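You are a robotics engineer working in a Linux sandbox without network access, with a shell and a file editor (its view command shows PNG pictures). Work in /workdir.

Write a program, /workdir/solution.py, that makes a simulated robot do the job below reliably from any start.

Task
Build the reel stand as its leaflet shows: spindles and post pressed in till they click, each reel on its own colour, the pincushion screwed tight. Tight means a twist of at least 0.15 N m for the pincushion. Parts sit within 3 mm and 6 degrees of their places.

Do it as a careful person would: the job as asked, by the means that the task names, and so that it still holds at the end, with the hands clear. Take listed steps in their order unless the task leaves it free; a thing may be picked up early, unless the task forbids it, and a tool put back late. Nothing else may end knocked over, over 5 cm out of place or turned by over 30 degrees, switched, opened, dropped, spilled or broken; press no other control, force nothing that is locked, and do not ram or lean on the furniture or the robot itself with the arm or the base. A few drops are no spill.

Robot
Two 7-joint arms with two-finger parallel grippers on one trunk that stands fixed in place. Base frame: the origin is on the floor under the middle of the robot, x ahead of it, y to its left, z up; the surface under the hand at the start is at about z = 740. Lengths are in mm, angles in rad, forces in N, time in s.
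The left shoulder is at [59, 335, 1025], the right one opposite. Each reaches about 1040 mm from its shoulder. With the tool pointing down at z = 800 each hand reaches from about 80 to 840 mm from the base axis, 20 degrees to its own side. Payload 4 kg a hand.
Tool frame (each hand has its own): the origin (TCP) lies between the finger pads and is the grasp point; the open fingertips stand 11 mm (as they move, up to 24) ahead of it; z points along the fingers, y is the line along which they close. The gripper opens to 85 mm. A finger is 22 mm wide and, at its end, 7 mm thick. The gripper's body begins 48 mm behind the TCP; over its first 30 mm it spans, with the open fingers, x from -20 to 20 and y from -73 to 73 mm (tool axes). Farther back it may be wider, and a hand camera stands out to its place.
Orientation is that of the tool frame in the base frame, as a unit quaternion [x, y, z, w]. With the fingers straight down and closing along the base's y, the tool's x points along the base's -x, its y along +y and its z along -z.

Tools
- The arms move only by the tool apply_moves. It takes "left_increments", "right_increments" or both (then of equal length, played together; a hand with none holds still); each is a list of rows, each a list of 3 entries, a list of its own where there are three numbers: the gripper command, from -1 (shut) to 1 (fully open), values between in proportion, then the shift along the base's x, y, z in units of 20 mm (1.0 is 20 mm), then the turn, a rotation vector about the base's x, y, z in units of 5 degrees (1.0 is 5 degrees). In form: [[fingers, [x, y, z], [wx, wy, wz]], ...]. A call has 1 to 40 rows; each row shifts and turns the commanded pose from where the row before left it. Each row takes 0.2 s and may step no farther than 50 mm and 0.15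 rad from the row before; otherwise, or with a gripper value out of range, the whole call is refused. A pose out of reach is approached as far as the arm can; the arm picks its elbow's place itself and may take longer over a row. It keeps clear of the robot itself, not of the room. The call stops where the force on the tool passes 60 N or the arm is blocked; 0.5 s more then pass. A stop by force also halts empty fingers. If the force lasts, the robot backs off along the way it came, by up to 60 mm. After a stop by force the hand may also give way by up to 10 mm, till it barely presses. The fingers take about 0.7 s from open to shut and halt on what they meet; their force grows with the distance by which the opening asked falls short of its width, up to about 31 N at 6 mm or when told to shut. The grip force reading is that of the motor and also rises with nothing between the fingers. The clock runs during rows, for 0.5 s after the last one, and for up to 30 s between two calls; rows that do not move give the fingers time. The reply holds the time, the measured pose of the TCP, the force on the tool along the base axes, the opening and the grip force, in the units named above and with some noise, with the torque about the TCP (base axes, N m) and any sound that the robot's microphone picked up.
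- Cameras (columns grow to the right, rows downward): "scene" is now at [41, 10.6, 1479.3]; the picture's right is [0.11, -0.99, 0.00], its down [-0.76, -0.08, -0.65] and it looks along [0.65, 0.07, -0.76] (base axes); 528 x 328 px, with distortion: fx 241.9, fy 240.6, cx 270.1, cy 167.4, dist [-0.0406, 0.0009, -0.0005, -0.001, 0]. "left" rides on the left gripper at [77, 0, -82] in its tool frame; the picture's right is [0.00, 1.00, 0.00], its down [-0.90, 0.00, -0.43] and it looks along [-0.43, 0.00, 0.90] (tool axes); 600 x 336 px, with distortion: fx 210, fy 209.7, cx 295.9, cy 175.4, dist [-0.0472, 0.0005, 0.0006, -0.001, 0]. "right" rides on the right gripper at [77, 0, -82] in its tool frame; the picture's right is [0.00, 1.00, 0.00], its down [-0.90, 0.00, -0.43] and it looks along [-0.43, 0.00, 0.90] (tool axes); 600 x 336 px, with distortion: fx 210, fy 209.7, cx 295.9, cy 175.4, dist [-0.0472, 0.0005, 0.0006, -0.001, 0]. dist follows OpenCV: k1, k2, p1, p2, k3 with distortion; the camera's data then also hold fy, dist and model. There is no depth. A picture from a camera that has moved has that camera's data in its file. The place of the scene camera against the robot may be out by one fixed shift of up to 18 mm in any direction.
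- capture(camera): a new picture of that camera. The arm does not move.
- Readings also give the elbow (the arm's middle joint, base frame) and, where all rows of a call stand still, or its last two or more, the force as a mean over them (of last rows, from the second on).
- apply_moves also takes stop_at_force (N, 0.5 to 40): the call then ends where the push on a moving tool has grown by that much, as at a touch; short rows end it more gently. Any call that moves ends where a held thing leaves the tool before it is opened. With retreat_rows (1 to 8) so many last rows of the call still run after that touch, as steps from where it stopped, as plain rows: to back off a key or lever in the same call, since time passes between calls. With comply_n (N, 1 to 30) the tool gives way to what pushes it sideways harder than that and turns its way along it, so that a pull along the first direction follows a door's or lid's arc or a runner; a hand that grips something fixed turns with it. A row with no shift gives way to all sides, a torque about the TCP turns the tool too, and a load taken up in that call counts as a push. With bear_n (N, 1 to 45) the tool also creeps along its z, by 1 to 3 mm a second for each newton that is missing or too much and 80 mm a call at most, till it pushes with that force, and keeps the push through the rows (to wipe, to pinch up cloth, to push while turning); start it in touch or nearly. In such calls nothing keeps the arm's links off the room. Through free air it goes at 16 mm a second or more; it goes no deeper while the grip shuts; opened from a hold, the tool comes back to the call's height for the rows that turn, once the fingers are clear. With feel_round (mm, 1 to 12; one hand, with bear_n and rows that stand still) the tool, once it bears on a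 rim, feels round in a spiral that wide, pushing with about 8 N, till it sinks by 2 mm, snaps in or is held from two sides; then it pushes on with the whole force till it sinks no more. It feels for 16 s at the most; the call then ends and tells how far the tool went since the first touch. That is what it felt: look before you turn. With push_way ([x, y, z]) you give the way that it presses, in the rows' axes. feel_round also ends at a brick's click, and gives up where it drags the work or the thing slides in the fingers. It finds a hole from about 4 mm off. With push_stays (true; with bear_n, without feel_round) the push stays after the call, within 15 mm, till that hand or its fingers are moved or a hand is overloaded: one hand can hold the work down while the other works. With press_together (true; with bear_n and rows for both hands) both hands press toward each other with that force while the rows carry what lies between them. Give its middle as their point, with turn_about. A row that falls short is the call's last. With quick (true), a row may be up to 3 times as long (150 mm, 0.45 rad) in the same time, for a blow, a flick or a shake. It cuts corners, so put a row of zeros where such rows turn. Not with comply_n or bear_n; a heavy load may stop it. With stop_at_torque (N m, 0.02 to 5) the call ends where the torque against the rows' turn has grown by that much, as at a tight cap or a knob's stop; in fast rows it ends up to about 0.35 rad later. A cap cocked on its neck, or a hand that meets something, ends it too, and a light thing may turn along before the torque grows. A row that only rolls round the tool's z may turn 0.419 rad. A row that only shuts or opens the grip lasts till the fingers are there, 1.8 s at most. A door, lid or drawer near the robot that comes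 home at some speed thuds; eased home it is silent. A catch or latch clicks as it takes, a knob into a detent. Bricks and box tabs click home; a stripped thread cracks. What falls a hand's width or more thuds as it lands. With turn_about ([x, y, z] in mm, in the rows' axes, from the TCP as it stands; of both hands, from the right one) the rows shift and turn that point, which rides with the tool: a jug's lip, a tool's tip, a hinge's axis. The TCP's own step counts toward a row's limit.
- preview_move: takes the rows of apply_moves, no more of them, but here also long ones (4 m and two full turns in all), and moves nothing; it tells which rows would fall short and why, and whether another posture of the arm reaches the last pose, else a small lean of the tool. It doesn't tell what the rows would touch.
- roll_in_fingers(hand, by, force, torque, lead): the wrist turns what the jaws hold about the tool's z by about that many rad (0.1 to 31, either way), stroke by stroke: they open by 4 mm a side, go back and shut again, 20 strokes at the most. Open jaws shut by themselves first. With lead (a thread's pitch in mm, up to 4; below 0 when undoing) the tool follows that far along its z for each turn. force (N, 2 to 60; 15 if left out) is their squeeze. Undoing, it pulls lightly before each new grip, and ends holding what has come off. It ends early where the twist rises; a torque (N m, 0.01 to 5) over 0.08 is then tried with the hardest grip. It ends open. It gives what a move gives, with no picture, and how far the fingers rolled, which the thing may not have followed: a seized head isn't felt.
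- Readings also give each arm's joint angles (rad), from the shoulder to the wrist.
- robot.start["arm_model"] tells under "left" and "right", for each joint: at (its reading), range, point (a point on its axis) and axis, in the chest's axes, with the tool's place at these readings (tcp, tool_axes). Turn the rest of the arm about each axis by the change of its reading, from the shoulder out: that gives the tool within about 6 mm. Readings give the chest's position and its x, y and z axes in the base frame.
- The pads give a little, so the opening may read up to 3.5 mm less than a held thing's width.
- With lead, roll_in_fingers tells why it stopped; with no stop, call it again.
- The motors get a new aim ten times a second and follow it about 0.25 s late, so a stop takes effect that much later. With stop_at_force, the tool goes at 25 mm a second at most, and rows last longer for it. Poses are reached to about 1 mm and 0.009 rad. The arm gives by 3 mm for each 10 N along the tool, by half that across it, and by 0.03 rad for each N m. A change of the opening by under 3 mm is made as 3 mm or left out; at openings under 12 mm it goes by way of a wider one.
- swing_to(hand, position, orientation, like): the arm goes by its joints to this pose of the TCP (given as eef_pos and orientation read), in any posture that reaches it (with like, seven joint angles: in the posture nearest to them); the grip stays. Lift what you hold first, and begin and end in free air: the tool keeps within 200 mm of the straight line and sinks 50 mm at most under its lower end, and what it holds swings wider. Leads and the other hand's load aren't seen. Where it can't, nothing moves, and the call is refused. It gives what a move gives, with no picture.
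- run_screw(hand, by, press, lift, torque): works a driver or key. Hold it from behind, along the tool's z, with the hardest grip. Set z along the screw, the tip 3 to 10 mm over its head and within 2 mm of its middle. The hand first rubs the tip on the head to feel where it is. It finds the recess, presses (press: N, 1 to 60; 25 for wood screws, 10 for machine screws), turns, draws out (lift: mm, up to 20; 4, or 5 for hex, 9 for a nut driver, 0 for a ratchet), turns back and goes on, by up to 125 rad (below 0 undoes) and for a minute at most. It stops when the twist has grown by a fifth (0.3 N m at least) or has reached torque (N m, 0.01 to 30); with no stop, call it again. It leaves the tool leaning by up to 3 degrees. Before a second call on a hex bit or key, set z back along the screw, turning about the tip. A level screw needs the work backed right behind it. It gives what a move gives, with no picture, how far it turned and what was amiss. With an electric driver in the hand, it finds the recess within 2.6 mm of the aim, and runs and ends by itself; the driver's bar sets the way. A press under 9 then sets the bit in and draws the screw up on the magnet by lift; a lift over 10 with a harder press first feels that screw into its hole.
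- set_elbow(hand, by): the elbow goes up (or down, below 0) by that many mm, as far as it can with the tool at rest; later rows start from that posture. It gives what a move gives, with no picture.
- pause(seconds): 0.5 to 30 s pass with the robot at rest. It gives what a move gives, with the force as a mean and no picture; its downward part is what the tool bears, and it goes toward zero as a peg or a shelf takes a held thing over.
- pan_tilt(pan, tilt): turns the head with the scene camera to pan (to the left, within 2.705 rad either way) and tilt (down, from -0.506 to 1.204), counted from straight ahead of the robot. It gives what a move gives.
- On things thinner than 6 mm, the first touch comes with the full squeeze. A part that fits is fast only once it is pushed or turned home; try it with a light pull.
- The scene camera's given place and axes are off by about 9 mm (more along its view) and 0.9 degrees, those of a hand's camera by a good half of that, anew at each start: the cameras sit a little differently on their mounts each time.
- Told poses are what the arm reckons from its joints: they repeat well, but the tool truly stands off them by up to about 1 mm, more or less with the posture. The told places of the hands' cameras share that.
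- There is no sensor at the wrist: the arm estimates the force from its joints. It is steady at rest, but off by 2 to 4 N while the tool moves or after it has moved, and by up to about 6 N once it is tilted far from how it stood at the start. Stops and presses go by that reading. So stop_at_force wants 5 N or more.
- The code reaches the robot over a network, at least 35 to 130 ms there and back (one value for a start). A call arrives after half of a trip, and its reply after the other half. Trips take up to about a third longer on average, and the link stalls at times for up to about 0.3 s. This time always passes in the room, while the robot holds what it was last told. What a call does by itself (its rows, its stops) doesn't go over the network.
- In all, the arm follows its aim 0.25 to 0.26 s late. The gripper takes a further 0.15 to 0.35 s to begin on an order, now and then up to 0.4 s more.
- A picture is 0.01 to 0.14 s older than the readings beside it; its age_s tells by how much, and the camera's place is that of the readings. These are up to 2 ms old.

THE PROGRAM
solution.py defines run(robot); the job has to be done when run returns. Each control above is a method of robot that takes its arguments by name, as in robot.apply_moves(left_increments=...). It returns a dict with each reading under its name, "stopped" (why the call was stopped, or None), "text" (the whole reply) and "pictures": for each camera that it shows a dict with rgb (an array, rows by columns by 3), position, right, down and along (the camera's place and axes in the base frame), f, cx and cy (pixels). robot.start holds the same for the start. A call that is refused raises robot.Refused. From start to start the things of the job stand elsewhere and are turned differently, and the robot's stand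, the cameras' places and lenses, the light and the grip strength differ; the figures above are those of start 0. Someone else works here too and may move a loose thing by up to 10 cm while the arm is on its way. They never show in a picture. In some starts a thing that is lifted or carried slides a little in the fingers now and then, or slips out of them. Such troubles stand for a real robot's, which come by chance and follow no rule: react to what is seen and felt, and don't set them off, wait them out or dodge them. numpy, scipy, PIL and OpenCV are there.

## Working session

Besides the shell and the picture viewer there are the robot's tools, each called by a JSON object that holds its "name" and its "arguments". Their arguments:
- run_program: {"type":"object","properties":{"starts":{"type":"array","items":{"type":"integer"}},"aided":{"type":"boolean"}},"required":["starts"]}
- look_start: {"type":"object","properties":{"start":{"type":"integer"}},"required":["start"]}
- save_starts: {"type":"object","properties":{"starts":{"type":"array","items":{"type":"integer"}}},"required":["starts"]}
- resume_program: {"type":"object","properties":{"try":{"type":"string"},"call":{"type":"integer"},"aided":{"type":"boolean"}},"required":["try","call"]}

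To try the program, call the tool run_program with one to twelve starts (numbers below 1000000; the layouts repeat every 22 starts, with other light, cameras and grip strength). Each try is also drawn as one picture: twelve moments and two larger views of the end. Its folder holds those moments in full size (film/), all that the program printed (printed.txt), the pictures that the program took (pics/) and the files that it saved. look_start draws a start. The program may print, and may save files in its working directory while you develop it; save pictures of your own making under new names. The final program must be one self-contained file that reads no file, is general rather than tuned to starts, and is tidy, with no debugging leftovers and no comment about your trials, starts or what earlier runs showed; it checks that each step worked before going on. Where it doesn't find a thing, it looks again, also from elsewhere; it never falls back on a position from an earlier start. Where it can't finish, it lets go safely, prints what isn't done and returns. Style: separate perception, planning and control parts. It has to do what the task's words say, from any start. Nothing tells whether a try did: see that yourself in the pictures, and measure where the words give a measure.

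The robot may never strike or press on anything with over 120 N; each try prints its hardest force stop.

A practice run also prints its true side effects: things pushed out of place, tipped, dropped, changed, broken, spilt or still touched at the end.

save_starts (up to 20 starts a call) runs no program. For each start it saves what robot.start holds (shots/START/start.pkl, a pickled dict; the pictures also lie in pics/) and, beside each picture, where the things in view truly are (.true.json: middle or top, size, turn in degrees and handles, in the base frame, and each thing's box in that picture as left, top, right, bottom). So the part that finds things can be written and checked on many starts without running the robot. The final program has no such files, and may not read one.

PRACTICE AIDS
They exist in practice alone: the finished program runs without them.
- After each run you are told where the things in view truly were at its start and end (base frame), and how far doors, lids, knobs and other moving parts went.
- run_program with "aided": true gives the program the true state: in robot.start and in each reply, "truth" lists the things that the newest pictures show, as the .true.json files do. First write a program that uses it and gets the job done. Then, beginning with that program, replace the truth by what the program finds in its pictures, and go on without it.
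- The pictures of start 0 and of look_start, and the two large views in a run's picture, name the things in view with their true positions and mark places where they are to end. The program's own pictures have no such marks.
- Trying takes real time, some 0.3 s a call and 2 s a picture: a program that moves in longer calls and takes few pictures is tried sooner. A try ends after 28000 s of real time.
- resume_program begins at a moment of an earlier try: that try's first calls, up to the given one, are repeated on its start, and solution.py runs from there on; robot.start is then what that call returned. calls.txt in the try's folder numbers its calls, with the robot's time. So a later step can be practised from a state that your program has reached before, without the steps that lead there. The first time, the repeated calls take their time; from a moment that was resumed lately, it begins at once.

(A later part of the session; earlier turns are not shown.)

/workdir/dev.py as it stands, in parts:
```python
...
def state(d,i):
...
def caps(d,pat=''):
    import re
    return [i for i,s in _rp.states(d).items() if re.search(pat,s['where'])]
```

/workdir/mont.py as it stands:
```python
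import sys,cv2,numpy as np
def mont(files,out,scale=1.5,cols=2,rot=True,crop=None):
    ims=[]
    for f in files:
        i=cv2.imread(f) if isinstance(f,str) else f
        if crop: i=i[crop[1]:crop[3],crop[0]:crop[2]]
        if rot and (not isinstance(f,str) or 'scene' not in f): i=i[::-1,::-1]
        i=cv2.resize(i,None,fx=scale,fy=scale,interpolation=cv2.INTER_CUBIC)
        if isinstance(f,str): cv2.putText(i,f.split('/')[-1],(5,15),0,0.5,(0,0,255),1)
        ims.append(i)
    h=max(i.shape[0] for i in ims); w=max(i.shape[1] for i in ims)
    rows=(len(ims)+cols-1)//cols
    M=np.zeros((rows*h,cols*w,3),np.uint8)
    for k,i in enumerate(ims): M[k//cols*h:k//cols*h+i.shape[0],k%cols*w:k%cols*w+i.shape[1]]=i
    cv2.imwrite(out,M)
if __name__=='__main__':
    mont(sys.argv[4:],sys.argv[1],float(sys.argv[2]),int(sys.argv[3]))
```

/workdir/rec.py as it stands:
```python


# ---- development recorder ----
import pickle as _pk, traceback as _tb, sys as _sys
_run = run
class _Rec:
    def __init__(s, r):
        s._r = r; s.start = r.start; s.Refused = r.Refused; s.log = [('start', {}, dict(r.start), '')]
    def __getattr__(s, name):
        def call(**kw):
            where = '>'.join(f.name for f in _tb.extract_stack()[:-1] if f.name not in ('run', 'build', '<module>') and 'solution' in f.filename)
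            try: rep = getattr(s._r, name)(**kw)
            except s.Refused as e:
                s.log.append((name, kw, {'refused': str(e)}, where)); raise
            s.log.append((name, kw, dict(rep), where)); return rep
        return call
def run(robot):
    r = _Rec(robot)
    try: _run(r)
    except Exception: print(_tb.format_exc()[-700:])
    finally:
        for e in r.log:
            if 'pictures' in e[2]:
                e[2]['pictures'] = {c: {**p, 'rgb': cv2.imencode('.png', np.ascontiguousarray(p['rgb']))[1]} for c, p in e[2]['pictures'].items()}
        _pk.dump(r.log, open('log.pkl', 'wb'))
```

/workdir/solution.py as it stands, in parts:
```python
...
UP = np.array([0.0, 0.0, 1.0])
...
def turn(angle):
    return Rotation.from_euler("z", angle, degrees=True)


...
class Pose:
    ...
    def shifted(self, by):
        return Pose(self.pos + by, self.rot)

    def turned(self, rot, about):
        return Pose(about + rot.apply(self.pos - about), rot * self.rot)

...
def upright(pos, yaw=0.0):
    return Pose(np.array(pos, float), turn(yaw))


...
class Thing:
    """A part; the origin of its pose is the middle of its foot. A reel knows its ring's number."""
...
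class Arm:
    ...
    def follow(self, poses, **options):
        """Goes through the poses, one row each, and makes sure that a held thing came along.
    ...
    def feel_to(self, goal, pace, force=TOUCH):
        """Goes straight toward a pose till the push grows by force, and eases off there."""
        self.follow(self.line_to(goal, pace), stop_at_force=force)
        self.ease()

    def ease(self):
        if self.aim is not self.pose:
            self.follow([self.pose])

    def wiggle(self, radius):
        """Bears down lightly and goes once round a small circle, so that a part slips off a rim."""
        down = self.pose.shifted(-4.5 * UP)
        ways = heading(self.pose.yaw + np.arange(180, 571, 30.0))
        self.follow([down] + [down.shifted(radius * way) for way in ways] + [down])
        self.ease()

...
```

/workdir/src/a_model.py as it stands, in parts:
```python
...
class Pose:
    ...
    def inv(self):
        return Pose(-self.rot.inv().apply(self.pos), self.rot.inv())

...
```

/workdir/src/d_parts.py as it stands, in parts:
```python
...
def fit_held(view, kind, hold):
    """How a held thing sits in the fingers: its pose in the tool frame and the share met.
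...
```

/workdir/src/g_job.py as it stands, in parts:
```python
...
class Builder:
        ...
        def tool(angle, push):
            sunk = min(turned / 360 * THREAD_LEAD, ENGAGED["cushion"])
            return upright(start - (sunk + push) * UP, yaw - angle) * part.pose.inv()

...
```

{"name": "resume_program", "arguments": {"try": "016_start8", "call": 407}}

```text
start 8: the program ran to its end; ended at 586 s after 12 calls; force stops 0; side effects: rs cushion is still touched; picture: runs/017_start8/film.png
truly, at the start (base frame, mm): reel stand base middle [704.0, -10.0, 758.0], turned -83.0 degrees; red cotton reel middle [528.0, 105.0, 763.0], turned -54.0 degrees; orange cotton reel middle [593.0, 293.0, 763.0], turned -80.0 degrees; yellow cotton reel middle [719.0, 283.0, 763.0], turned -8.0 degrees; green cotton reel middle [728.0, 205.0, 763.0], turned -140.0 degrees; blue cotton reel middle [657.0, 244.0, 763.0], turned 23.0 degrees; purple cotton reel middle [802.0, 236.0, 763.0], turned 100.0 degrees; bobbin disc middle [611.0, -208.0, 752.0], turned -173.0 degrees; bobbin middle [725.0, -169.0, 746.0], turned -61.0 degrees; bobbin middle [762.0, -349.0, 746.0], turned 177.0 degrees; bobbin middle [605.0, -320.0, 746.0], turned -165.0 degrees; bobbin middle [680.0, -332.0, 746.0], turned 16.0 degrees; spindle middle [605.0, 356.0, 783.0], turned -90.0 degrees; spindle middle [645.0, 356.0, 783.0], turned -90.0 degrees; spindle middle [685.0, 356.0, 783.0], turned -90.0 degrees; spindle middle [725.0, 355.0, 783.0], turned -90.0 degrees
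truly, at the end (base frame, mm): reel stand base middle [704.0, -5.0, 758.0], turned -80.0 degrees; red cotton reel middle [632.0, 22.0, 785.0], turned -56.0 degrees; orange cotton reel middle [692.0, 72.0, 785.0], turned -68.0 degrees; yellow cotton reel middle [764.0, 45.0, 785.0], turned -26.0 degrees; green cotton reel middle [777.0, -32.0, 785.0], turned -158.0 degrees; blue cotton reel middle [717.0, -82.0, 785.0], turned -1.0 degrees; purple cotton reel middle [645.0, -54.0, 785.0], turned 74.0 degrees; bobbin disc middle [704.0, -5.0, 869.0], turned -170.0 degrees; bobbin middle [697.0, 32.0, 871.0], turned 4.0 degrees; bobbin middle [667.0, -12.0, 871.0], turned -153.0 degrees; bobbin middle [741.0, 1.0, 871.0], turned -140.0 degrees; bobbin middle [710.0, -42.0, 871.0], turned 90.0 degrees; spindle middle [777.0, -32.0, 786.0], turned -127.0 degrees; spindle middle [764.0, 45.0, 786.0], turned -116.0 degrees; spindle middle [717.0, -82.0, 786.0], turned -126.0 degrees; spindle middle [691.0, 72.0, 786.0], turned -115.0 degrees
[701.   -8.8 921.6] False [1.2 0.5 0.6]
[701.7  -9.6 919.2]
[701.5  -9.2 919.3] False [ 0.2 -0.4  1.9]
[701.8  -9.5 919.1]
[701.8  -9.5 919.1] False [0.4 0.2 0.5]
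```

```bash
cd /workdir && cat src/[a-f]_*.py > solution.py; cat >> solution.py <<'EOF'
def run(robot):
    class R:
        start={**robot.start,'arm_model':{s:{'point':np.eye(7,3),'tcp':[0,0,0]} for s in('left','right')}}
        apply_moves=robot.apply_moves
    a=Arm(R,'right'); a.fingers=-1.0; a.held=Thing('cushion',upright(UP))
    def pull(tag):
        s=a.pose; a.follow([s.shifted(2.5*UP),s.shifted(5*UP)]); print(tag,s.pos,'rise %.1f'%(a.pose.pos[2]-s.pos[2]),a.force); f=a.pose.pos[2]-s.pos[2]<2.8; a.follow([s]); return f
    a.wiggle(1.5); pull('wiggle')
    for F in (6,10):
        a.feel_to(a.pose.shifted(-15*UP),1.5,F); pull(f'press {F}')
    c=a.pose((0,0,16))
    for k in range(3):
        s=a.pose
        a.follow([s.turned(turn(-t),c).shifted(-3*UP) for t in (0,5,10,15,20)]); a.ease(); pull('turn')
EOF
```

```text
(no output)
```

{"name": "resume_program", "arguments": {"try": "016_start8", "call": 407}}

```text
start 8: the program ran to its end; ended at 596 s after 22 calls; force stops 0; side effects: rs cushion is still touched; picture: runs/018_start8/film.png
truly, at the start (base frame, mm): reel stand base middle [704.0, -10.0, 758.0], turned -83.0 degrees; red cotton reel middle [528.0, 105.0, 763.0], turned -54.0 degrees; orange cotton reel middle [593.0, 293.0, 763.0], turned -80.0 degrees; yellow cotton reel middle [719.0, 283.0, 763.0], turned -8.0 degrees; green cotton reel middle [728.0, 205.0, 763.0], turned -140.0 degrees; blue cotton reel middle [657.0, 244.0, 763.0], turned 23.0 degrees; purple cotton reel middle [802.0, 236.0, 763.0], turned 100.0 degrees; bobbin disc middle [611.0, -208.0, 752.0], turned -173.0 degrees; bobbin middle [725.0, -169.0, 746.0], turned -61.0 degrees; bobbin middle [762.0, -349.0, 746.0], turned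 177.0 degrees; bobbin middle [605.0, -320.0, 746.0], turned -165.0 degrees; bobbin middle [680.0, -332.0, 746.0], turned 16.0 degrees; spindle middle [605.0, 356.0, 783.0], turned -90.0 degrees; spindle middle [645.0, 356.0, 783.0], turned -90.0 degrees; spindle middle [685.0, 356.0, 783.0], turned -90.0 degrees; spindle middle [725.0, 355.0, 783.0], turned -90.0 degrees
truly, at the end (base frame, mm): reel stand base middle [704.0, -5.0, 758.0], turned -80.0 degrees; red cotton reel middle [632.0, 21.0, 785.0], turned -56.0 degrees; orange cotton reel middle [692.0, 71.0, 785.0], turned -68.0 degrees; yellow cotton reel middle [764.0, 44.0, 785.0], turned -26.0 degrees; green cotton reel middle [777.0, -32.0, 785.0], turned -158.0 degrees; blue cotton reel middle [717.0, -82.0, 785.0], turned -1.0 degrees; purple cotton reel middle [645.0, -55.0, 785.0], turned 74.0 degrees; bobbin disc middle [704.0, -5.0, 869.0], turned -170.0 degrees; bobbin middle [697.0, 32.0, 871.0], turned 5.0 degrees; bobbin middle [666.0, -12.0, 871.0], turned -153.0 degrees; bobbin middle [742.0, 1.0, 871.0], turned -140.0 degrees; bobbin middle [711.0, -43.0, 871.0], turned 90.0 degrees; spindle middle [777.0, -32.0, 786.0], turned -127.0 degrees; spindle middle [764.0, 44.0, 786.0], turned -116.0 degrees; spindle middle [717.0, -82.0, 786.0], turned -126.0 degrees; spindle middle [691.0, 72.0, 786.0], turned -115.0 degrees
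wiggle [701.5  -9.8 918.8] rise 5.1 [0.4 0.2 0. ]
press 6 [701.7  -9.8 918.8] rise 9.3 [ 1.1 -0.2  0.8]
press 10 [701.6  -9.6 918.8] rise 5.6 [ 0.6  0.8 -0.5]
turn [700.2  -9.2 918.6] rise 0.1 [ 1.8  3.3 -4.1]
turn [699.2  -7.1 918.5] rise 0.1 [ 1.8  2.1 -5.3]
turn [698.8  -5.4 918.4] rise 0.0 [ 1.5  1.5 -5. ]
```

```bash
cd /workdir && cat src/[a-f]_*.py > solution.py; cat >> solution.py <<'EOF'
def run(robot):
    def mv(**k):
        r=robot.apply_moves(**k); print(round(20*sum(x[1][2] for x in k['right_increments']),1),k.get('stop_at_force'),r['right_eef_pos'][2],r['right_ft_force'][2],(r['stopped'] or '')[-60:],'reach' in r['text']); return r
    class R:
        start={**robot.start,'arm_model':{s:{'point':np.eye(7,3),'tcp':[0,0,0]} for s in('left','right')}}
        apply_moves=mv
    a=Arm(R,'right'); a.fingers=-1.0; a.held=Thing('cushion',upright(UP))
    def pull(tag):
        s=a.pose; a.follow([s.shifted(2.5*UP),s.shifted(5*UP)]); a.follow([s])
    a.wiggle(1.5); pull('wiggle')
    for F in (6,6):
        a.feel_to(a.pose.shifted(-15*UP),1.5,F); pull(f'press {F}')
EOF
```

```text
(no output)
```

{"name": "resume_program", "arguments": {"try": "016_start8", "call": 407}}

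```text
start 8: the program ran to its end; ended at 581 s after 10 calls; force stops 0; side effects: rs cushion is still touched; picture: runs/019_start8/film.png
truly, at the start (base frame, mm): reel stand base middle [704.0, -10.0, 758.0], turned -83.0 degrees; red cotton reel middle [528.0, 105.0, 763.0], turned -54.0 degrees; orange cotton reel middle [593.0, 293.0, 763.0], turned -80.0 degrees; yellow cotton reel middle [719.0, 283.0, 763.0], turned -8.0 degrees; green cotton reel middle [728.0, 205.0, 763.0], turned -140.0 degrees; blue cotton reel middle [657.0, 244.0, 763.0], turned 23.0 degrees; purple cotton reel middle [802.0, 236.0, 763.0], turned 100.0 degrees; bobbin disc middle [611.0, -208.0, 752.0], turned -173.0 degrees; bobbin middle [725.0, -169.0, 746.0], turned -61.0 degrees; bobbin middle [762.0, -349.0, 746.0], turned 177.0 degrees; bobbin middle [605.0, -320.0, 746.0], turned -165.0 degrees; bobbin middle [680.0, -332.0, 746.0], turned 16.0 degrees; spindle middle [605.0, 356.0, 783.0], turned -90.0 degrees; spindle middle [645.0, 356.0, 783.0], turned -90.0 degrees; spindle middle [685.0, 356.0, 783.0], turned -90.0 degrees; spindle middle [725.0, 355.0, 783.0], turned -90.0 degrees
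truly, at the end (base frame, mm): reel stand base middle [704.0, -5.0, 758.0], turned -80.0 degrees; red cotton reel middle [632.0, 22.0, 785.0], turned -56.0 degrees; orange cotton reel middle [692.0, 71.0, 785.0], turned -68.0 degrees; yellow cotton reel middle [764.0, 44.0, 785.0], turned -26.0 degrees; green cotton reel middle [777.0, -32.0, 785.0], turned -158.0 degrees; blue cotton reel middle [717.0, -82.0, 785.0], turned -1.0 degrees; purple cotton reel middle [645.0, -54.0, 785.0], turned 74.0 degrees; bobbin disc middle [704.0, -5.0, 869.0], turned -170.0 degrees; bobbin middle [697.0, 32.0, 871.0], turned 5.0 degrees; bobbin middle [666.0, -12.0, 871.0], turned -153.0 degrees; bobbin middle [741.0, 1.0, 871.0], turned -140.0 degrees; bobbin middle [710.0, -42.0, 871.0], turned 90.0 degrees; spindle middle [777.0, -32.0, 786.0], turned -127.0 degrees; spindle middle [764.0, 44.0, 786.0], turned -116.0 degrees; spindle middle [691.0, 72.0, 786.0], turned -115.0 degrees; spindle middle [644.0, -55.0, 786.0], turned -126.0 degrees
-4.5 None 918.8 2.9  False
1.7 None 918.8 0.3  False
5.0 None 923.9 0.0  False
-5.1 None 918.8 0.2  False
-15.0 6 918.8 0.2 ose now lies on the row's line, as far along as the tool got False
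5.0 None 928.1 0.8  False
-5.0 None 918.9 0.9  False
-15.0 6 918.8 0.3 ose now lies on the row's line, as far along as the tool got False
5.0 None 923.4 0.2  False
-5.0 None 918.7 -0.4  False
```

```bash
cd /workdir && cat /tmp/r1 /tmp/r2 | grep -v EXC; cat > t11.py <<'EOF'
from dev import *
d='013_start1'; last=None
for i in caps(d):
    s=state(d,i); t=[t for t in s.loose if t.kind=='disc']
    if t and (last is None or np.linalg.norm(t[0].pose.pos-last)>5): print(i,s.where[-30:],t[0].pose.pos,t[0].pose.yaw); last=t[0].pose.pos
for d in ['016_start4','016_start5','016_start7']:
  print(d)
  for i in caps(d,'aim'):
    s=state(d,i)
    hold,met=fit_held(s.v,s.held.kind,s.held.pose)
    held=Thing(s.held.kind,s.v.tool*hold)
    Y=turn(s.v.tool.yaw).inv()
    lean=np.degrees(Y.apply(held.pose.rot.apply(UP)))[:2]; m=Y.apply(held.pose.pos-(s.v.tool*s.held.pose).pos)
    if met<0.6 or np.linalg.norm(m)>2.2: print(i,s.held.kind[:4],'%.2f'%met,m.round(1),lean.round(1),end=' | ')
EOF
python t11.py
```

```text
016_start0 235
016_start1 86
016_start4 116
016_start5 209
016_start6 86
016_start7 115
016_start8 94
016_start9 87
29 fill>take>confirm>look [ 617.9 -285.6  740. ] -7.454706098294333
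539 fill>take>confirm>look [ 684.2 -258.8  740. ] -9.390264842080393
016_start4
39 spin 0.95 [-0.6 -0.8 -4. ] [-0.2  0.2] | 226 spin 0.86 [-0.9 -0.9 -3.2] [-0.5  0.2] | 262 spin 0.95 [ 1.3 -0.6 -5.1] [-1.5 -0.1] | 372 spin 0.87 [ 1.6 -0.3 -4. ] [-1.6 -0. ] | 408 spin 1.00 [-9.3 -0.2  1.8] [ 9.5 -0.3] | 481 spin 0.87 [ 0.2 -0.4 -4.9] [-0.8 -0.1] | 016_start5
38 spin 0.87 [-0.5  0.3 -3.1] [ 0.1 -0.5] | 48 spin 0.82 [-1.4  0.5  2.2] [-0.5  0.2] | 121 spin 0.85 [-0.7  0.5 -2.9] [-0.2 -0.5] | 153 spin 0.86 [-1.9  0.4 -1. ] [ 1.7 -0.6] | 264 spin 0.81 [-1.5  0.4 -4. ] [-0.1 -0.3] | 338 spin 0.87 [-4.7  0.2  2.5] [ 3.3 -0.1] | 400 spin 0.93 [-1.2  0.7 -3. ] [ 0.6 -0.3] | 582 bobb 0.69 [-3.4  1.1 -2.4] [ 0.6 -0.4] | 599 bobb 0.70 [-3.7  0.8 -7.7] [ 0.5 -0.1] | 620 bobb 0.79 [-2.9  0.  -3.2] [ 2.5 -0. ] | 631 bobb 0.78 [-2.8  0.3  2. ] [2.9 0.4] | 707 bobb 0.83 [-2.6 -0.5 -2.1] [4.3 0.4] | 742 bobb 0.82 [-2.6 -0.5 -2.8] [2.3 0.1] | 851 cush 0.92 [-2.3  0.7 -0.5] [ 0.5 -0.2] | 016_start7
205 spin 0.92 [-1.3  0.4 -2.2] [ 0.2 -0.1] | 226 spin 0.91 [-1.6 -0.2 -2.3] [0.5 0.2] | 244 spin 1.00 [-2.3 -0.5 -4. ] [-0.   0.4] | 265 spin 0.92 [-1.6 -0.2 -2.2] [0.3 0.4] | 441 bobb 0.81 [-0.3 -0.4 -3.5] [ 1.8 -0.1] | 460 bobb 0.57 [-0.6 -0.6 -4.2] [1.6 0.3] | 
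```

```bash
cd /workdir && ls && wc -l src/* && cat build.sh && cat src/a_model.py src/b_view.py
```

```text
build.sh
cal0_left.npy
cal0_right.npy
cal1.py
calobs.pkl
dev.py
ed.py
explore.py
lg.py
m2.py
m3.py
mont.py
mounts.pkl
pics
rec.py
replay.py
runs
shots
show.py
solution.py
src
start0
t1.py
t10.py
t11.py
t12.py
t13.py
t2.py
t3.py
t4.py
t5.py
t6.py
t7.py
t8.py
t9.py
v
vis.py
  212 src/a_model.py
  247 src/b_view.py
  134 src/c_find.py
  231 src/d_parts.py
  137 src/e_plan.py
  130 src/f_arm.py
  400 src/g_job.py
 1491 total
#!/bin/bash
cd /workdir; cat src/[a-z]_*.py > solution.py; [ "$1" = final ] || cat rec.py >> solution.py; python -c "import solution" && wc -l solution.py
"""Builds the reel stand: spindles, reels, post, bobbin disc, bobbins, pincushion.

Lengths are in mm and angles in degrees unless a name says otherwise. The file has four parts:
the shapes of things and hands, perception, planning and control.
"""
from copy import copy
from dataclasses import dataclass, field, replace
from functools import cache, cached_property, partial
from itertools import product

import cv2
import numpy as np
from scipy import ndimage
from scipy.optimize import least_squares, linear_sum_assignment
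from scipy.spatial.transform import Rotation

# ======================================================================================
# Shapes
# ======================================================================================

UP = np.array([0.0, 0.0, 1.0])
TABLE_Z = 740.0
BASE_TOP = 22.0
TENON_TOP = 37.0
HOLE_FLOOR = 8.5
HOLE_CIRCLE = 78.0
PIN_CIRCLE = 38.0
RACK_TOP = 26.0
RACK_FLOOR = 6.0
RACK_PITCH = 40.0
SPINDLE_LENGTH = 75.0
REEL_HEIGHT = 46.0
POST_SHOULDER = 95.0
POST_NECK = 115.0
POST_HEIGHT = 129.0
DISC_PLATE = 8.0
DISC_HEIGHT = 23.5
BOBBIN_HEIGHT = 11.5
CUSHION_RIM = 25.0
CUSHION_HEIGHT = 41.0


def heading(angle):
    """Level unit vector(s) at that angle from the x axis."""
    angle = np.radians(angle)
    return np.stack([np.cos(angle), np.sin(angle), np.zeros_like(angle)], -1)


def turn(angle):
    return Rotation.from_euler("z", angle, degrees=True)


def tipping(axis):
    """The shortest turn that brings the vertical onto an axis."""
    normal = np.cross(UP, axis)
    sine = np.linalg.norm(normal)
    return Rotation.from_rotvec(normal / (sine + 1e-12) * np.arctan2(sine, axis[2]))


def wrap(angle, period=360.0):
    return (angle + period / 2) % period - period / 2


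@dataclass(frozen=True)
class Pose:
    pos: np.ndarray
    rot: Rotation = field(default_factory=Rotation.identity)

    def __call__(self, points):
        return np.asarray(points, float) @ self.rot.as_matrix().T + self.pos

    def __mul__(self, other):
        return Pose(self(other.pos), self.rot * other.rot)

    def inv(self):
        return Pose(-self.rot.inv().apply(self.pos), self.rot.inv())

    def shifted(self, by):
        return Pose(self.pos + by, self.rot)

    def turned(self, rot, about):
        return Pose(about + rot.apply(self.pos - about), rot * self.rot)

    @property
    def yaw(self):
        x_axis = self.rot.apply([1, 0, 0])
        return np.degrees(np.arctan2(x_axis[1], x_axis[0]))

    @property
    def tilt(self):
        return np.degrees(np.arccos(np.clip(self.rot.apply(UP)[2], -1, 1)))


def upright(pos, yaw=0.0):
    return Pose(np.array(pos, float), turn(yaw))


@dataclass(frozen=True)
class Solid:
    """An upright cylinder (one half width) or box (two) in a thing's own frame."""
    half: tuple
    low: float
    high: float
    at: tuple = (0.0, 0.0)

    def distance(self, points):
        flat = np.abs(points[..., :2] - self.at)
        if len(self.half) == 1:
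            flat = np.linalg.norm(flat, axis=-1, keepdims=True)
        height = np.maximum(self.low - points[..., 2:], points[..., 2:] - self.high)
        out = np.concatenate([flat - self.half, height], -1)
        return np.linalg.norm(np.maximum(out, 0), axis=-1) + np.minimum(out.max(-1), 0)

    def cuts(self, points, eye):
        """Which lines of sight from the points to an eye pass through the solid."""
        middle = np.array([*self.at, (self.low + self.high) / 2])
        half = np.array([self.half[0], self.half[-1], (self.high - self.low) / 2]) - 0.15
        start, sight = points - middle, eye - points + 1e-9
        ends = np.stack([(-half - start) / sight, (half - start) / sight])
        enter = np.maximum(ends.min(0).max(-1), 1.5 / np.linalg.norm(sight, axis=-1))
        leave = np.minimum(ends.max(0).min(-1), 1)
        if len(self.half) == 2:
            return enter < leave
        start, sight = start[:, :2], sight[:, :2]
        closest = np.clip(-(start * sight).sum(1) / (sight * sight).sum(1), enter, leave)
        return (enter < leave) & (np.linalg.norm(start + closest[:, None] * sight, axis=1) < half[0])


PINS = PIN_CIRCLE * heading(np.arange(4) * 90.0)
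HOLES = HOLE_CIRCLE * heading(np.arange(6) * 60.0)
SOLIDS = {
    "base": [Solid((105,), 0, BASE_TOP), Solid((8, 8), BASE_TOP, TENON_TOP)],
    "rack": [Solid((122, 20), 0, RACK_TOP)],
    "spindle": [Solid((4,), 2, SPINDLE_LENGTH - 2), Solid((2,), 0, SPINDLE_LENGTH)],
    "reel": [Solid((18,), 0, REEL_HEIGHT)],
    "post": [Solid((14, 14), 0, POST_SHOULDER), Solid((8, 8), POST_SHOULDER, POST_NECK - 1.5),
             Solid((3.8,), POST_NECK - 1.5, POST_HEIGHT)],
    "disc": [Solid((52,), 0, DISC_PLATE), Solid((14, 14), DISC_PLATE, DISC_HEIGHT)]
            + [Solid((2.5,), DISC_PLATE, DISC_HEIGHT, tuple(pin[:2])) for pin in PINS],
    "bobbin": [Solid((10.5,), 0, BOBBIN_HEIGHT)],
    "cushion": [Solid((22,), 0, CUSHION_RIM), Solid((18,), CUSHION_RIM, 34),
                Solid((12,), 34, CUSHION_HEIGHT)],
}


@dataclass(eq=False)
class Thing:
    """A part; the origin of its pose is the middle of its foot. A reel knows its ring's number."""
    kind: str
    pose: Pose
    ring: int = -1

    def distance(self, points):
        local = self.pose.inv()(points)
        return np.min([solid.distance(local) for solid in SOLIDS[self.kind]], 0)

    def hides(self, points, eye):
        inverse = self.pose.inv()
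        points, eye = inverse(points), inverse(eye)
        return np.any([solid.cuts(points, eye) for solid in SOLIDS[self.kind]], 0)

    @property
    def height(self):
        return max(solid.high for solid in SOLIDS[self.kind])

    @property
    def radius(self):
        return np.linalg.norm(SOLIDS[self.kind][0].half)

    @property
    def top(self):
        return self.pose(self.height * UP)


PAD_MIDDLE = np.array([0.0, 0.0, 5.5])
CAMERA_PLACE = np.array([77.0, 0.0, -82.0])
CAMERA_AXIS = np.array([-0.43, 0.0, 0.9])


def finger_advance(opening):
    """How far the fingers stand ahead of their fully open place."""
    return min(13.3, np.sqrt(57.15 ** 2 - (opening / 2 - 4.9) ** 2) - 43.05)


def block(front, back, steps):
    """Points filling a block between two faces (half width in x, least y, most y, z)."""
    u, v, w = np.meshgrid(np.linspace(-1, 1, steps[0]), np.linspace(0, 1, steps[1]),
                          np.linspace(0, 1, steps[2]))
    half, y0, y1, z = (np.outer(1 - w.ravel(), front) + np.outer(w.ravel(), back)).T
    return np.stack([u.ravel() * half, y0 + v.ravel() * (y1 - y0), z], -1)


def finger_blocks(opening):
    """The links of both fingers as clouds of points in the tool frame."""
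    y, z = opening / 2, finger_advance(opening)
    links = [block((11, y, y + 7.5, z + 11), (11, y, y + 7.5, z - 27), (5, 2, 7)),
             block((8, y + 7, y + 13, z + 1), (8, y + 7, y + 15, z - 22), (3, 2, 4)),
             block((14, y + 1, y + 16, z - 26), (14, y + 1, y + 32, z - 42), (4, 4, 3)),
             block((20, y + 1, y + 14, z - 30), (20, 7, 22, -80), (5, 3, 7)),
             block((14, y + 14, y + 32, z - 36), (14, 48, 72, -85), (4, 3, 6))]
    return [link * [1, side, 1] for link in links for side in (1, -1)]


@cache
def hand_points(opening):
    """Fingers, palm, wrist and camera as one cloud of points in the tool frame."""
    palm = block((20, -40, 40, -50), (38, -45, 45, -90), (5, 7, 4))
    wrist = block((42, -42, 42, -90), (45, -45, 45, -200), (5, 5, 6))
    camera = block((18, -25, 25, -72), (18, -25, 25, -110), (3, 4, 3)) + [80, 0, 0]
    return np.vstack(finger_blocks(opening) + [palm, wrist, camera])


# ======================================================================================
# Perception: pictures, edges and the fitting of outlines
# ======================================================================================

WOOD = np.array([0.75, 0.57, 0.34])
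CHANNELS = {
    "any": lambda rgb: rgb,
    "light": lambda rgb: rgb.mean(-1, keepdims=True),
    "dark": lambda rgb: -rgb.mean(-1, keepdims=True),
    "blue": lambda rgb: rgb[..., 2:],
    "brass": lambda rgb: -rgb[..., 2:],
    "green": lambda rgb: rgb[..., 1:2],
    "vivid": lambda rgb: np.ptp(rgb, axis=-1, keepdims=True),
    "dull": lambda rgb: -np.ptp(rgb, axis=-1, keepdims=True),
    "pink": lambda rgb: np.minimum(rgb[..., :1] + rgb[..., 2:] - 2 * rgb[..., 1:2], 0.25),
    "wood": lambda rgb: -np.linalg.norm(rgb - WOOD, axis=-1, keepdims=True),
}


class View:
    """A hand camera's picture with the pose of the tool that carried it."""

    def __init__(self, picture, tool, opening, mount):
        self.tool, self.opening = tool, opening
        axes = np.array([picture["right"], picture["down"], picture["along"]], float).T
        self.told = Pose(np.array(picture["position"], float), Rotation.from_matrix(axes))
        self.focal = np.array([picture["f"], picture.get("fy", picture["f"])])
        self.centre = np.array([picture["cx"], picture["cy"]])
        self.dist = np.array(picture.get("dist", np.zeros(5)), float)
        self.rgb = cv2.GaussianBlur(np.asarray(picture["rgb"], np.float32) / 255, (0, 0), 0.6)
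        self.set_mount(mount)
        self.balance()

    def set_mount(self, mount):
        """Corrects the camera's told pose by a shift and a turn in its own axes."""
        self.camera = self.told * Pose(mount[:3], Rotation.from_rotvec(mount[3:]))
        self.axes = self.camera.rot.as_matrix()
        self.__dict__.pop("free", None)

    @cached_property
    def free(self):
        """1 where the picture isn't covered by the hand, else 0."""
        free = np.pad(np.ones(np.subtract(self.rgb.shape[:2], 4), np.float32), 2)
        for link in finger_blocks(self.opening) + [block((0, -40, 40, -60), (35, -40, 40, -66), (3, 9, 2))]:
            hull = cv2.convexHull(self.project(self.tool(link)).round().astype(np.int32))
            cv2.fillConvexPoly(free, hull, 0)
        return free

    def balance(self):
        """Takes out exposure and colour cast by the wood of the table."""
        pixels = self.project(plane(np.arange(520, 840, 5), np.arange(-450, 450, 5), TABLE_Z))
        rgb = self.sample(pixels)[self.sample(pixels, self.free) > 0.5] + 1e-3
        green, blue = rgb[:, 1] / rgb[:, 0], rgb[:, 2] / rgb[:, 0]
        wood = rgb[(abs(green - 0.76) < 0.14) & (abs(blue - 0.45) < 0.17) & (rgb[:, 0] > 0.35)]
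        if len(wood) > 100:
            self.rgb *= (WOOD / np.median(wood, 0)).astype(np.float32)

    def project(self, points):
        local = (points - self.camera.pos) @ self.axes
        depth = np.maximum(local[..., 2], 1)
        x, y = local[..., 0] / depth, local[..., 1] / depth
        r2 = np.minimum(x * x + y * y, 5)
        k1, k2, p1, p2, k3 = self.dist
        gain = 1 + r2 * (k1 + r2 * (k2 + r2 * k3))
        bent = np.stack([x * gain + 2 * p1 * x * y + p2 * (r2 + 2 * x * x),
                         y * gain + 2 * p2 * x * y + p1 * (r2 + 2 * y * y)], -1)
        return bent * self.focal + self.centre

    def sample(self, pixels, image=None):
        image = self.rgb if image is None else image
        pixels = np.clip(pixels, -9, 9999).astype(np.float32)
        grid = pixels if pixels.ndim == 3 else pixels.reshape(-1, 1, 2)
        values = cv2.remap(image, grid, None, cv2.INTER_LINEAR)
        return values.reshape(pixels.shape[:-1] + image.shape[2:])

    def shows(self, points, things=()):
        """Which of the points are in the picture and behind neither a finger nor a thing."""
        seen = self.sample(self.project(points), self.free) > 0.9
        for thing in things:
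            seen &= ~thing.hides(points, self.camera.pos)
        return seen


def plane(xs, ys, z):
    return np.stack(np.broadcast_arrays(xs[:, None], ys[None, :], z), -1).astype(float)


@dataclass
class Edge:
    """Points along an outline. Seen from above, the channel is higher to the left of it."""
    points: np.ndarray
    tangents: np.ndarray
    channel: str = "any"
    reach: float = np.inf

    def seen_from(self, eye):
        return self


@dataclass
class Dome:
    """The outline of an upright spheroid, which depends on where it is seen from."""
    radius: float
    rise: float
    z: float
    channel: str

    def seen_from(self, eye):
        half = np.array([self.radius, self.radius, self.rise])
        eye = (eye - self.z * UP) / half
        away = np.linalg.norm(eye)
        facing = tipping(eye)
        rim = circle(np.sqrt(1 - away ** -2), 1 / away)
        return Edge(facing.apply(rim.points) * half + self.z * UP, facing.apply(rim.tangents), self.channel)


def circle(radius, z, channel="any", at=(0, 0, 0), count=36):
    angles = np.arange(count) * 360.0 / count
    points = np.add(at, radius * heading(angles) + z * UP)
    return Edge(points, heading(angles + 90), channel, radius)


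def line(start, end, channel="any", count=8):
    start, span = np.array(start, float), np.subtract(end, start)
    points = start + np.linspace(0.12, 0.88, count)[:, None] * span
    return Edge(points, np.tile(span / np.linalg.norm(span), (count, 1)), channel)


def corners(half, z):
    return np.array([[1, -1, 0], [1, 1, 0], [-1, 1, 0], [-1, -1, 0]]) * half + z * UP


def square(half, z, channel="any", count=8):
    ends = corners(half, z)
    return [line(ends[k - 1], ends[k], channel, count) for k in range(4)]


def uprights(half, low, high, count=10):
    return [line(a, b, count=count) for a, b in zip(corners(half, low), corners(half, high))]


def in_sight(view, edges, pose, things):
    """The stretches of the edges that the view shows."""
    eye = pose.inv()(view.camera.pos)
    edges = [edge.seen_from(eye) for edge in edges]
    seen = view.shows(pose(np.vstack([edge.points for edge in edges])), things)
    parts = np.split(seen, np.cumsum([len(edge.points) for edge in edges])[:-1])
    return [replace(edge, points=edge.points[part], tangents=edge.tangents[part])
            for edge, part in zip(edges, parts) if part.any()]


def normals(view, points, tangents):
    """Pixels of the points and the directions, in the picture, to the right of the edge."""
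    pixels = view.project(points)
    along = view.project(points + 0.1 * tangents) - pixels
    along /= np.linalg.norm(along, axis=-1, keepdims=True) + 1e-9
    return pixels, np.stack([-along[..., 1], along[..., 0]], -1)


def contrast(view, pixels, across, channel):
    """The step in the channel across an edge at these pixels."""
    step = CHANNELS[channel](view.sample(pixels - across)) \
        - CHANNELS[channel](view.sample(pixels + across))
    return np.linalg.norm(step, axis=-1) / np.sqrt(3) if channel == "any" else step[..., 0]


def trace(view, edges, pose, reach):
    """Finds each edge point in the picture, up to reach mm across the edge."""
    found = []
    for edge in edges:
        points = pose(edge.points)
        pixels, across = normals(view, points, pose.rot.apply(edge.tangents))
        scale = view.focal[0] / np.linalg.norm(points.mean(0) - view.camera.pos)
        span = max(1.5, min(reach, edge.reach) * scale)
        steps = np.arange(-np.ceil(2 * span), np.ceil(2 * span) + 1) / 2
        probes = pixels[:, None] + across[:, None] * steps[:, None]
        strength = contrast(view, probes, across[:, None], edge.channel)
        left, mid, right = strength[:, :-2], strength[:, 1:-1], strength[:, 2:]
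        peaks = np.where((mid >= left) & (mid > right), np.maximum(mid, 0), 0)
        best = (peaks * np.exp(-0.7 * (steps[1:-1] / span) ** 2)).argmax(1)
        left, mid, right, peak = (a[np.arange(len(best)), best] for a in (left, mid, right, peaks))
        shift = 0.25 * (right - left) / np.maximum(2 * mid - left - right, 1e-6)
        offset = steps[1:-1][best] + np.clip(shift, -0.25, 0.25)
        found.append((edge.points, pixels + across * offset[:, None], across,
                      np.clip((peak - 0.012) / 0.06, 0, 1)))
    return [np.concatenate(column) for column in zip(*found)]


def play(shift=(0, 0, 0), swing=(0, 0, 0), axes=Rotation.identity()):
    """The ways a pose may be off: expected shifts and turns along and about the axes."""
    ways = np.kron(np.eye(2), axes.as_matrix().T) * np.r_[shift, np.radians(swing)][:, None]
    return ways[ways.any(1)]


def fit(views, edges, pose, ways, reach, things=(), kind=None, pivot=None):
    """Moves a pose till its edges lie on those in the views.

    Gives the pose and the share of the visible edge points that were met.
    """
    pivot = pose.pos if pivot is None else pivot

    def moved(x):
        twist = x @ ways
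        return pose.turned(Rotation.from_rotvec(twist[3:]), pivot).shifted(twist[:3])

    def misses(x, traces):
        now = moved(x)
        return np.concatenate([((view.project(now(points)) - pixels) * across).sum(1)
                               for view, (points, pixels, across, _) in traces])

    x = np.zeros(len(ways))
    for span, spread in ((reach, 2.0), (reach / 2, 1.0), (reach / 4, 0.6), (0, 0.5)):
        now = moved(x)
        hiding = list(things) + ([Thing(kind, now)] if kind else [])
        seen = [(view, in_sight(view, edges, now, hiding)) for view in views]
        traces = [(view, trace(view, part, now, span)) for view, part in seen if part]
        if sum(len(found[0]) for _, found in traces) < 8:
            return pose, 0.0
        strength = np.concatenate([found[3] for _, found in traces])
        for _ in range(5):
            miss = misses(x, traces)
            slope = np.stack([misses(x + 1e-3 * e, traces) - miss for e in np.eye(len(x))], 1) * 1e3
            weight = strength / (1 + (miss / spread) ** 2) / spread ** 2
            x = x - np.linalg.solve(slope.T * weight @ slope + np.eye(len(x)),
                                    slope.T * weight @ miss + x)
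    return moved(x), float(np.mean(strength * (abs(misses(x, traces)) < 1)))


def edge_scores(views, edges, pose, shifts, things=(), kind=None):
    """How well the edges meet the views for each of many shifts of the pose."""
    total, count = np.zeros(len(shifts)), 0
    hiding = list(things) + ([Thing(kind, pose)] if kind else [])
    for view in views:
        for edge in in_sight(view, edges, pose, hiding):
            points = pose(edge.points) + shifts[:, None]
            pixels, across = normals(view, points, pose.rot.apply(edge.tangents))
            total += np.clip(contrast(view, pixels, across, edge.channel), -0.1, 0.1).sum(1)
            count += len(edge.points)
    return 10 * total / max(count, 8)


def around(reach, step=1.0):
    """Level shifts on a grid."""
    steps = np.arange(-reach, reach + step / 2, step)
    return plane(steps, steps, 0).reshape(-1, 3)
```

```bash
cd /workdir && cat src/c_find.py
```

```text
# ======================================================================================
# Perception: the base and the cameras' mounts
# ======================================================================================

RING = [circle(21.3, BASE_TOP, "vivid", count=32)]


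class Chart:
    """A level grid over the table on which views are laid out and compared."""

    def __init__(self, step):
        self.step = step
        self.xs, self.ys = np.arange(440, 900, step), np.arange(-640, 640, step)

    def lay(self, view, height, image):
        """An image as it falls on a level above the table, and where it is valid."""
        pixels = view.project(plane(self.xs, self.ys, TABLE_Z + height))
        return view.sample(pixels, image), view.sample(pixels, view.free)

    def ring_mean(self, values, valid, inner, outer):
        """The mean over a ring round each cell, and the share of the ring that is valid."""
        steps = np.arange(-np.ceil(outer / self.step), np.ceil(outer / self.step) + 1)
        radius = np.hypot(*np.meshgrid(steps, steps)) * self.step
        kernel = ((radius >= inner) & (radius <= outer)).astype(np.float32)
        share, total = (cv2.filter2D(a, -1, kernel / kernel.sum(), borderType=cv2.BORDER_CONSTANT)
                        for a in (valid, values * valid))
        return total / np.maximum(share, 0.05), share

    def standing_out(self, views, height, measure, inside, outside, cap):
        """By how much a measure of colour is higher in one ring than in another, over all views."""
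        total = weight = 0
        for view in views:
            laid = self.lay(view, height, measure(view.rgb))
            (first, share), (second, rest) = (self.ring_mean(*laid, *r) for r in (inside, outside))
            away = np.hypot(self.xs[:, None] - view.camera.pos[0], self.ys - view.camera.pos[1])
            trust = (share > 0.75) * (rest > 0.4) / (1 + (away / 250) ** 4)
            total, weight = total + trust * np.clip(first - second, -cap, cap) / cap, weight + trust
        return total / (weight + 0.05)

    def peaks(self, score, least, apart):
        """Places and scores of the highest cells, the best first."""
        score, found = score.copy(), []
        while score.max() > least and len(found) < 24:
            i, j = np.unravel_index(score.argmax(), score.shape)
            found.append((np.array([self.xs[i], self.ys[j], TABLE_Z]), float(score[i, j])))
            score[np.hypot(self.xs[:, None] - self.xs[i], self.ys - self.ys[j]) < apart] = -np.inf
        return found

    def pattern(self, score, points, yaws, least):
        """The pose at which a set of points collects the highest mean score, or None."""
        pose = None
        for yaw in yaws:
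            steps = (turn(yaw).apply(points)[:, :2] / self.step).round().astype(int)
            mean = np.mean([np.roll(score, -step, (0, 1)) for step in steps], 0)
            for place, least in self.peaks(mean, least, np.inf):
                pose = upright(place, yaw)
        return pose


def vividness(rgb):
    return np.ptp(rgb, axis=-1)


def spot_base(views):
    """A rough pose of the base by its six vivid rings, or None."""
    chart = Chart(3.0)
    rings = chart.standing_out(views, BASE_TOP, vividness, (8, 18), (24, 29), 0.2)
    return chart.pattern(rings, HOLES, range(0, 60, 3), 0.42)


def ring_pixels(view, base):
    """The middles of the rings that the view shows whole, by their number."""
    found = {}
    for k, place in enumerate(base(HOLES)):
        if view.shows(place + RING[0].points).mean() > 0.8:
            pose, met = fit([view], RING, upright(place), play((9, 9, 9)), 12)
            if met > 0.75:
                found[k] = view.project(pose(BASE_TOP * UP))
    return found


def finger_edges():
    """The outlines of the open fingers' pads and grey strips, in the tool frame."""
    lines = [((11, 43.75, 6), (11, 43.75, -25), "light", 12),
             ((11, 49, -25), (11, 49, -2), "light", 10),
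             ((11, 49, 8), (11, 43.75, 8), "blue", 5),
             ((9, 42.35, 10.1), (-7, 42.35, 10.1), "dark", 8),
             ((-10.55, 42.35, 4), (-10.55, 42.35, -22), "dark", 10)]
    mirror = np.array([1, -1, 1])
    return [line(a, b, channel, count) for a, b, channel, count in lines] \
        + [line(b * mirror, a * mirror, channel, count) for a, b, channel, count in lines]


def finger_pixels(views):
    """Where the open pads lie in the picture, as pairs of a tool point and its pixel."""
    view = copy(views[0])
    view.rgb = np.median([each.rgb for each in views], 0)
    view.free = np.ones_like(view.free)
    shifts = view.tool.rot.apply(around(6, 0.5)[:, [2, 0, 1]])
    start = view.tool.shifted(shifts[edge_scores([view], finger_edges(), view.tool, shifts).argmax()])
    pose, met = fit([view], finger_edges(), start, play((3, 3, 3), (0, 0, 0.3), view.tool.rot), 2.5)
    pads = np.array([[5.0, 44, -8], [5.0, -44, -8]])
    return list(zip(pads, view.project(pose(pads)))) if met > 0.7 else []


def calibrate(views, base):
    """Sets the mount of a camera's views by the base's rings and by its own fingers.

    Gives the mount, the base's pose and the remaining error in pixels.
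    """
    rings = [(view, ring_pixels(view, base)) for view in views]
    rings = [(view, found) for view, found in rings if len(found) >= 3]
    if len(rings) < 3:
        return np.zeros(6), base, np.inf

    def misses(x, fingers):
        for view in views:
            view.set_mount(x[:6])
        middles = upright(x[6:9], x[9])(HOLES + BASE_TOP * UP)
        slack = x[10:].reshape(-1, 3)
        seen = [view.project(middles[k] + off) - pixel
                for (view, found), off in zip(rings, slack) for k, pixel in found.items()]
        seen += [views[0].project(views[0].tool(point)) - pixel for point, pixel in fingers]
        return np.r_[np.ravel(seen) / 0.15, x[:3] / 6, x[3:6] / 0.015, slack.ravel() / 0.7,
                     (x[8] - TABLE_Z) / 3]

    x = np.r_[np.zeros(6), base.pos, base.yaw, np.zeros(3 * len(rings))]
    x = least_squares(misses, x, x_scale="jac", args=([],)).x
    x = least_squares(misses, x, x_scale="jac", loss="soft_l1", f_scale=3,
                      args=(finger_pixels(views),)).x
    error = 0.15 * np.median(abs(misses(x, [])[:2 * sum(len(found) for _, found in rings)]))
    return x[:6], upright(x[6:9], x[9]), error
```

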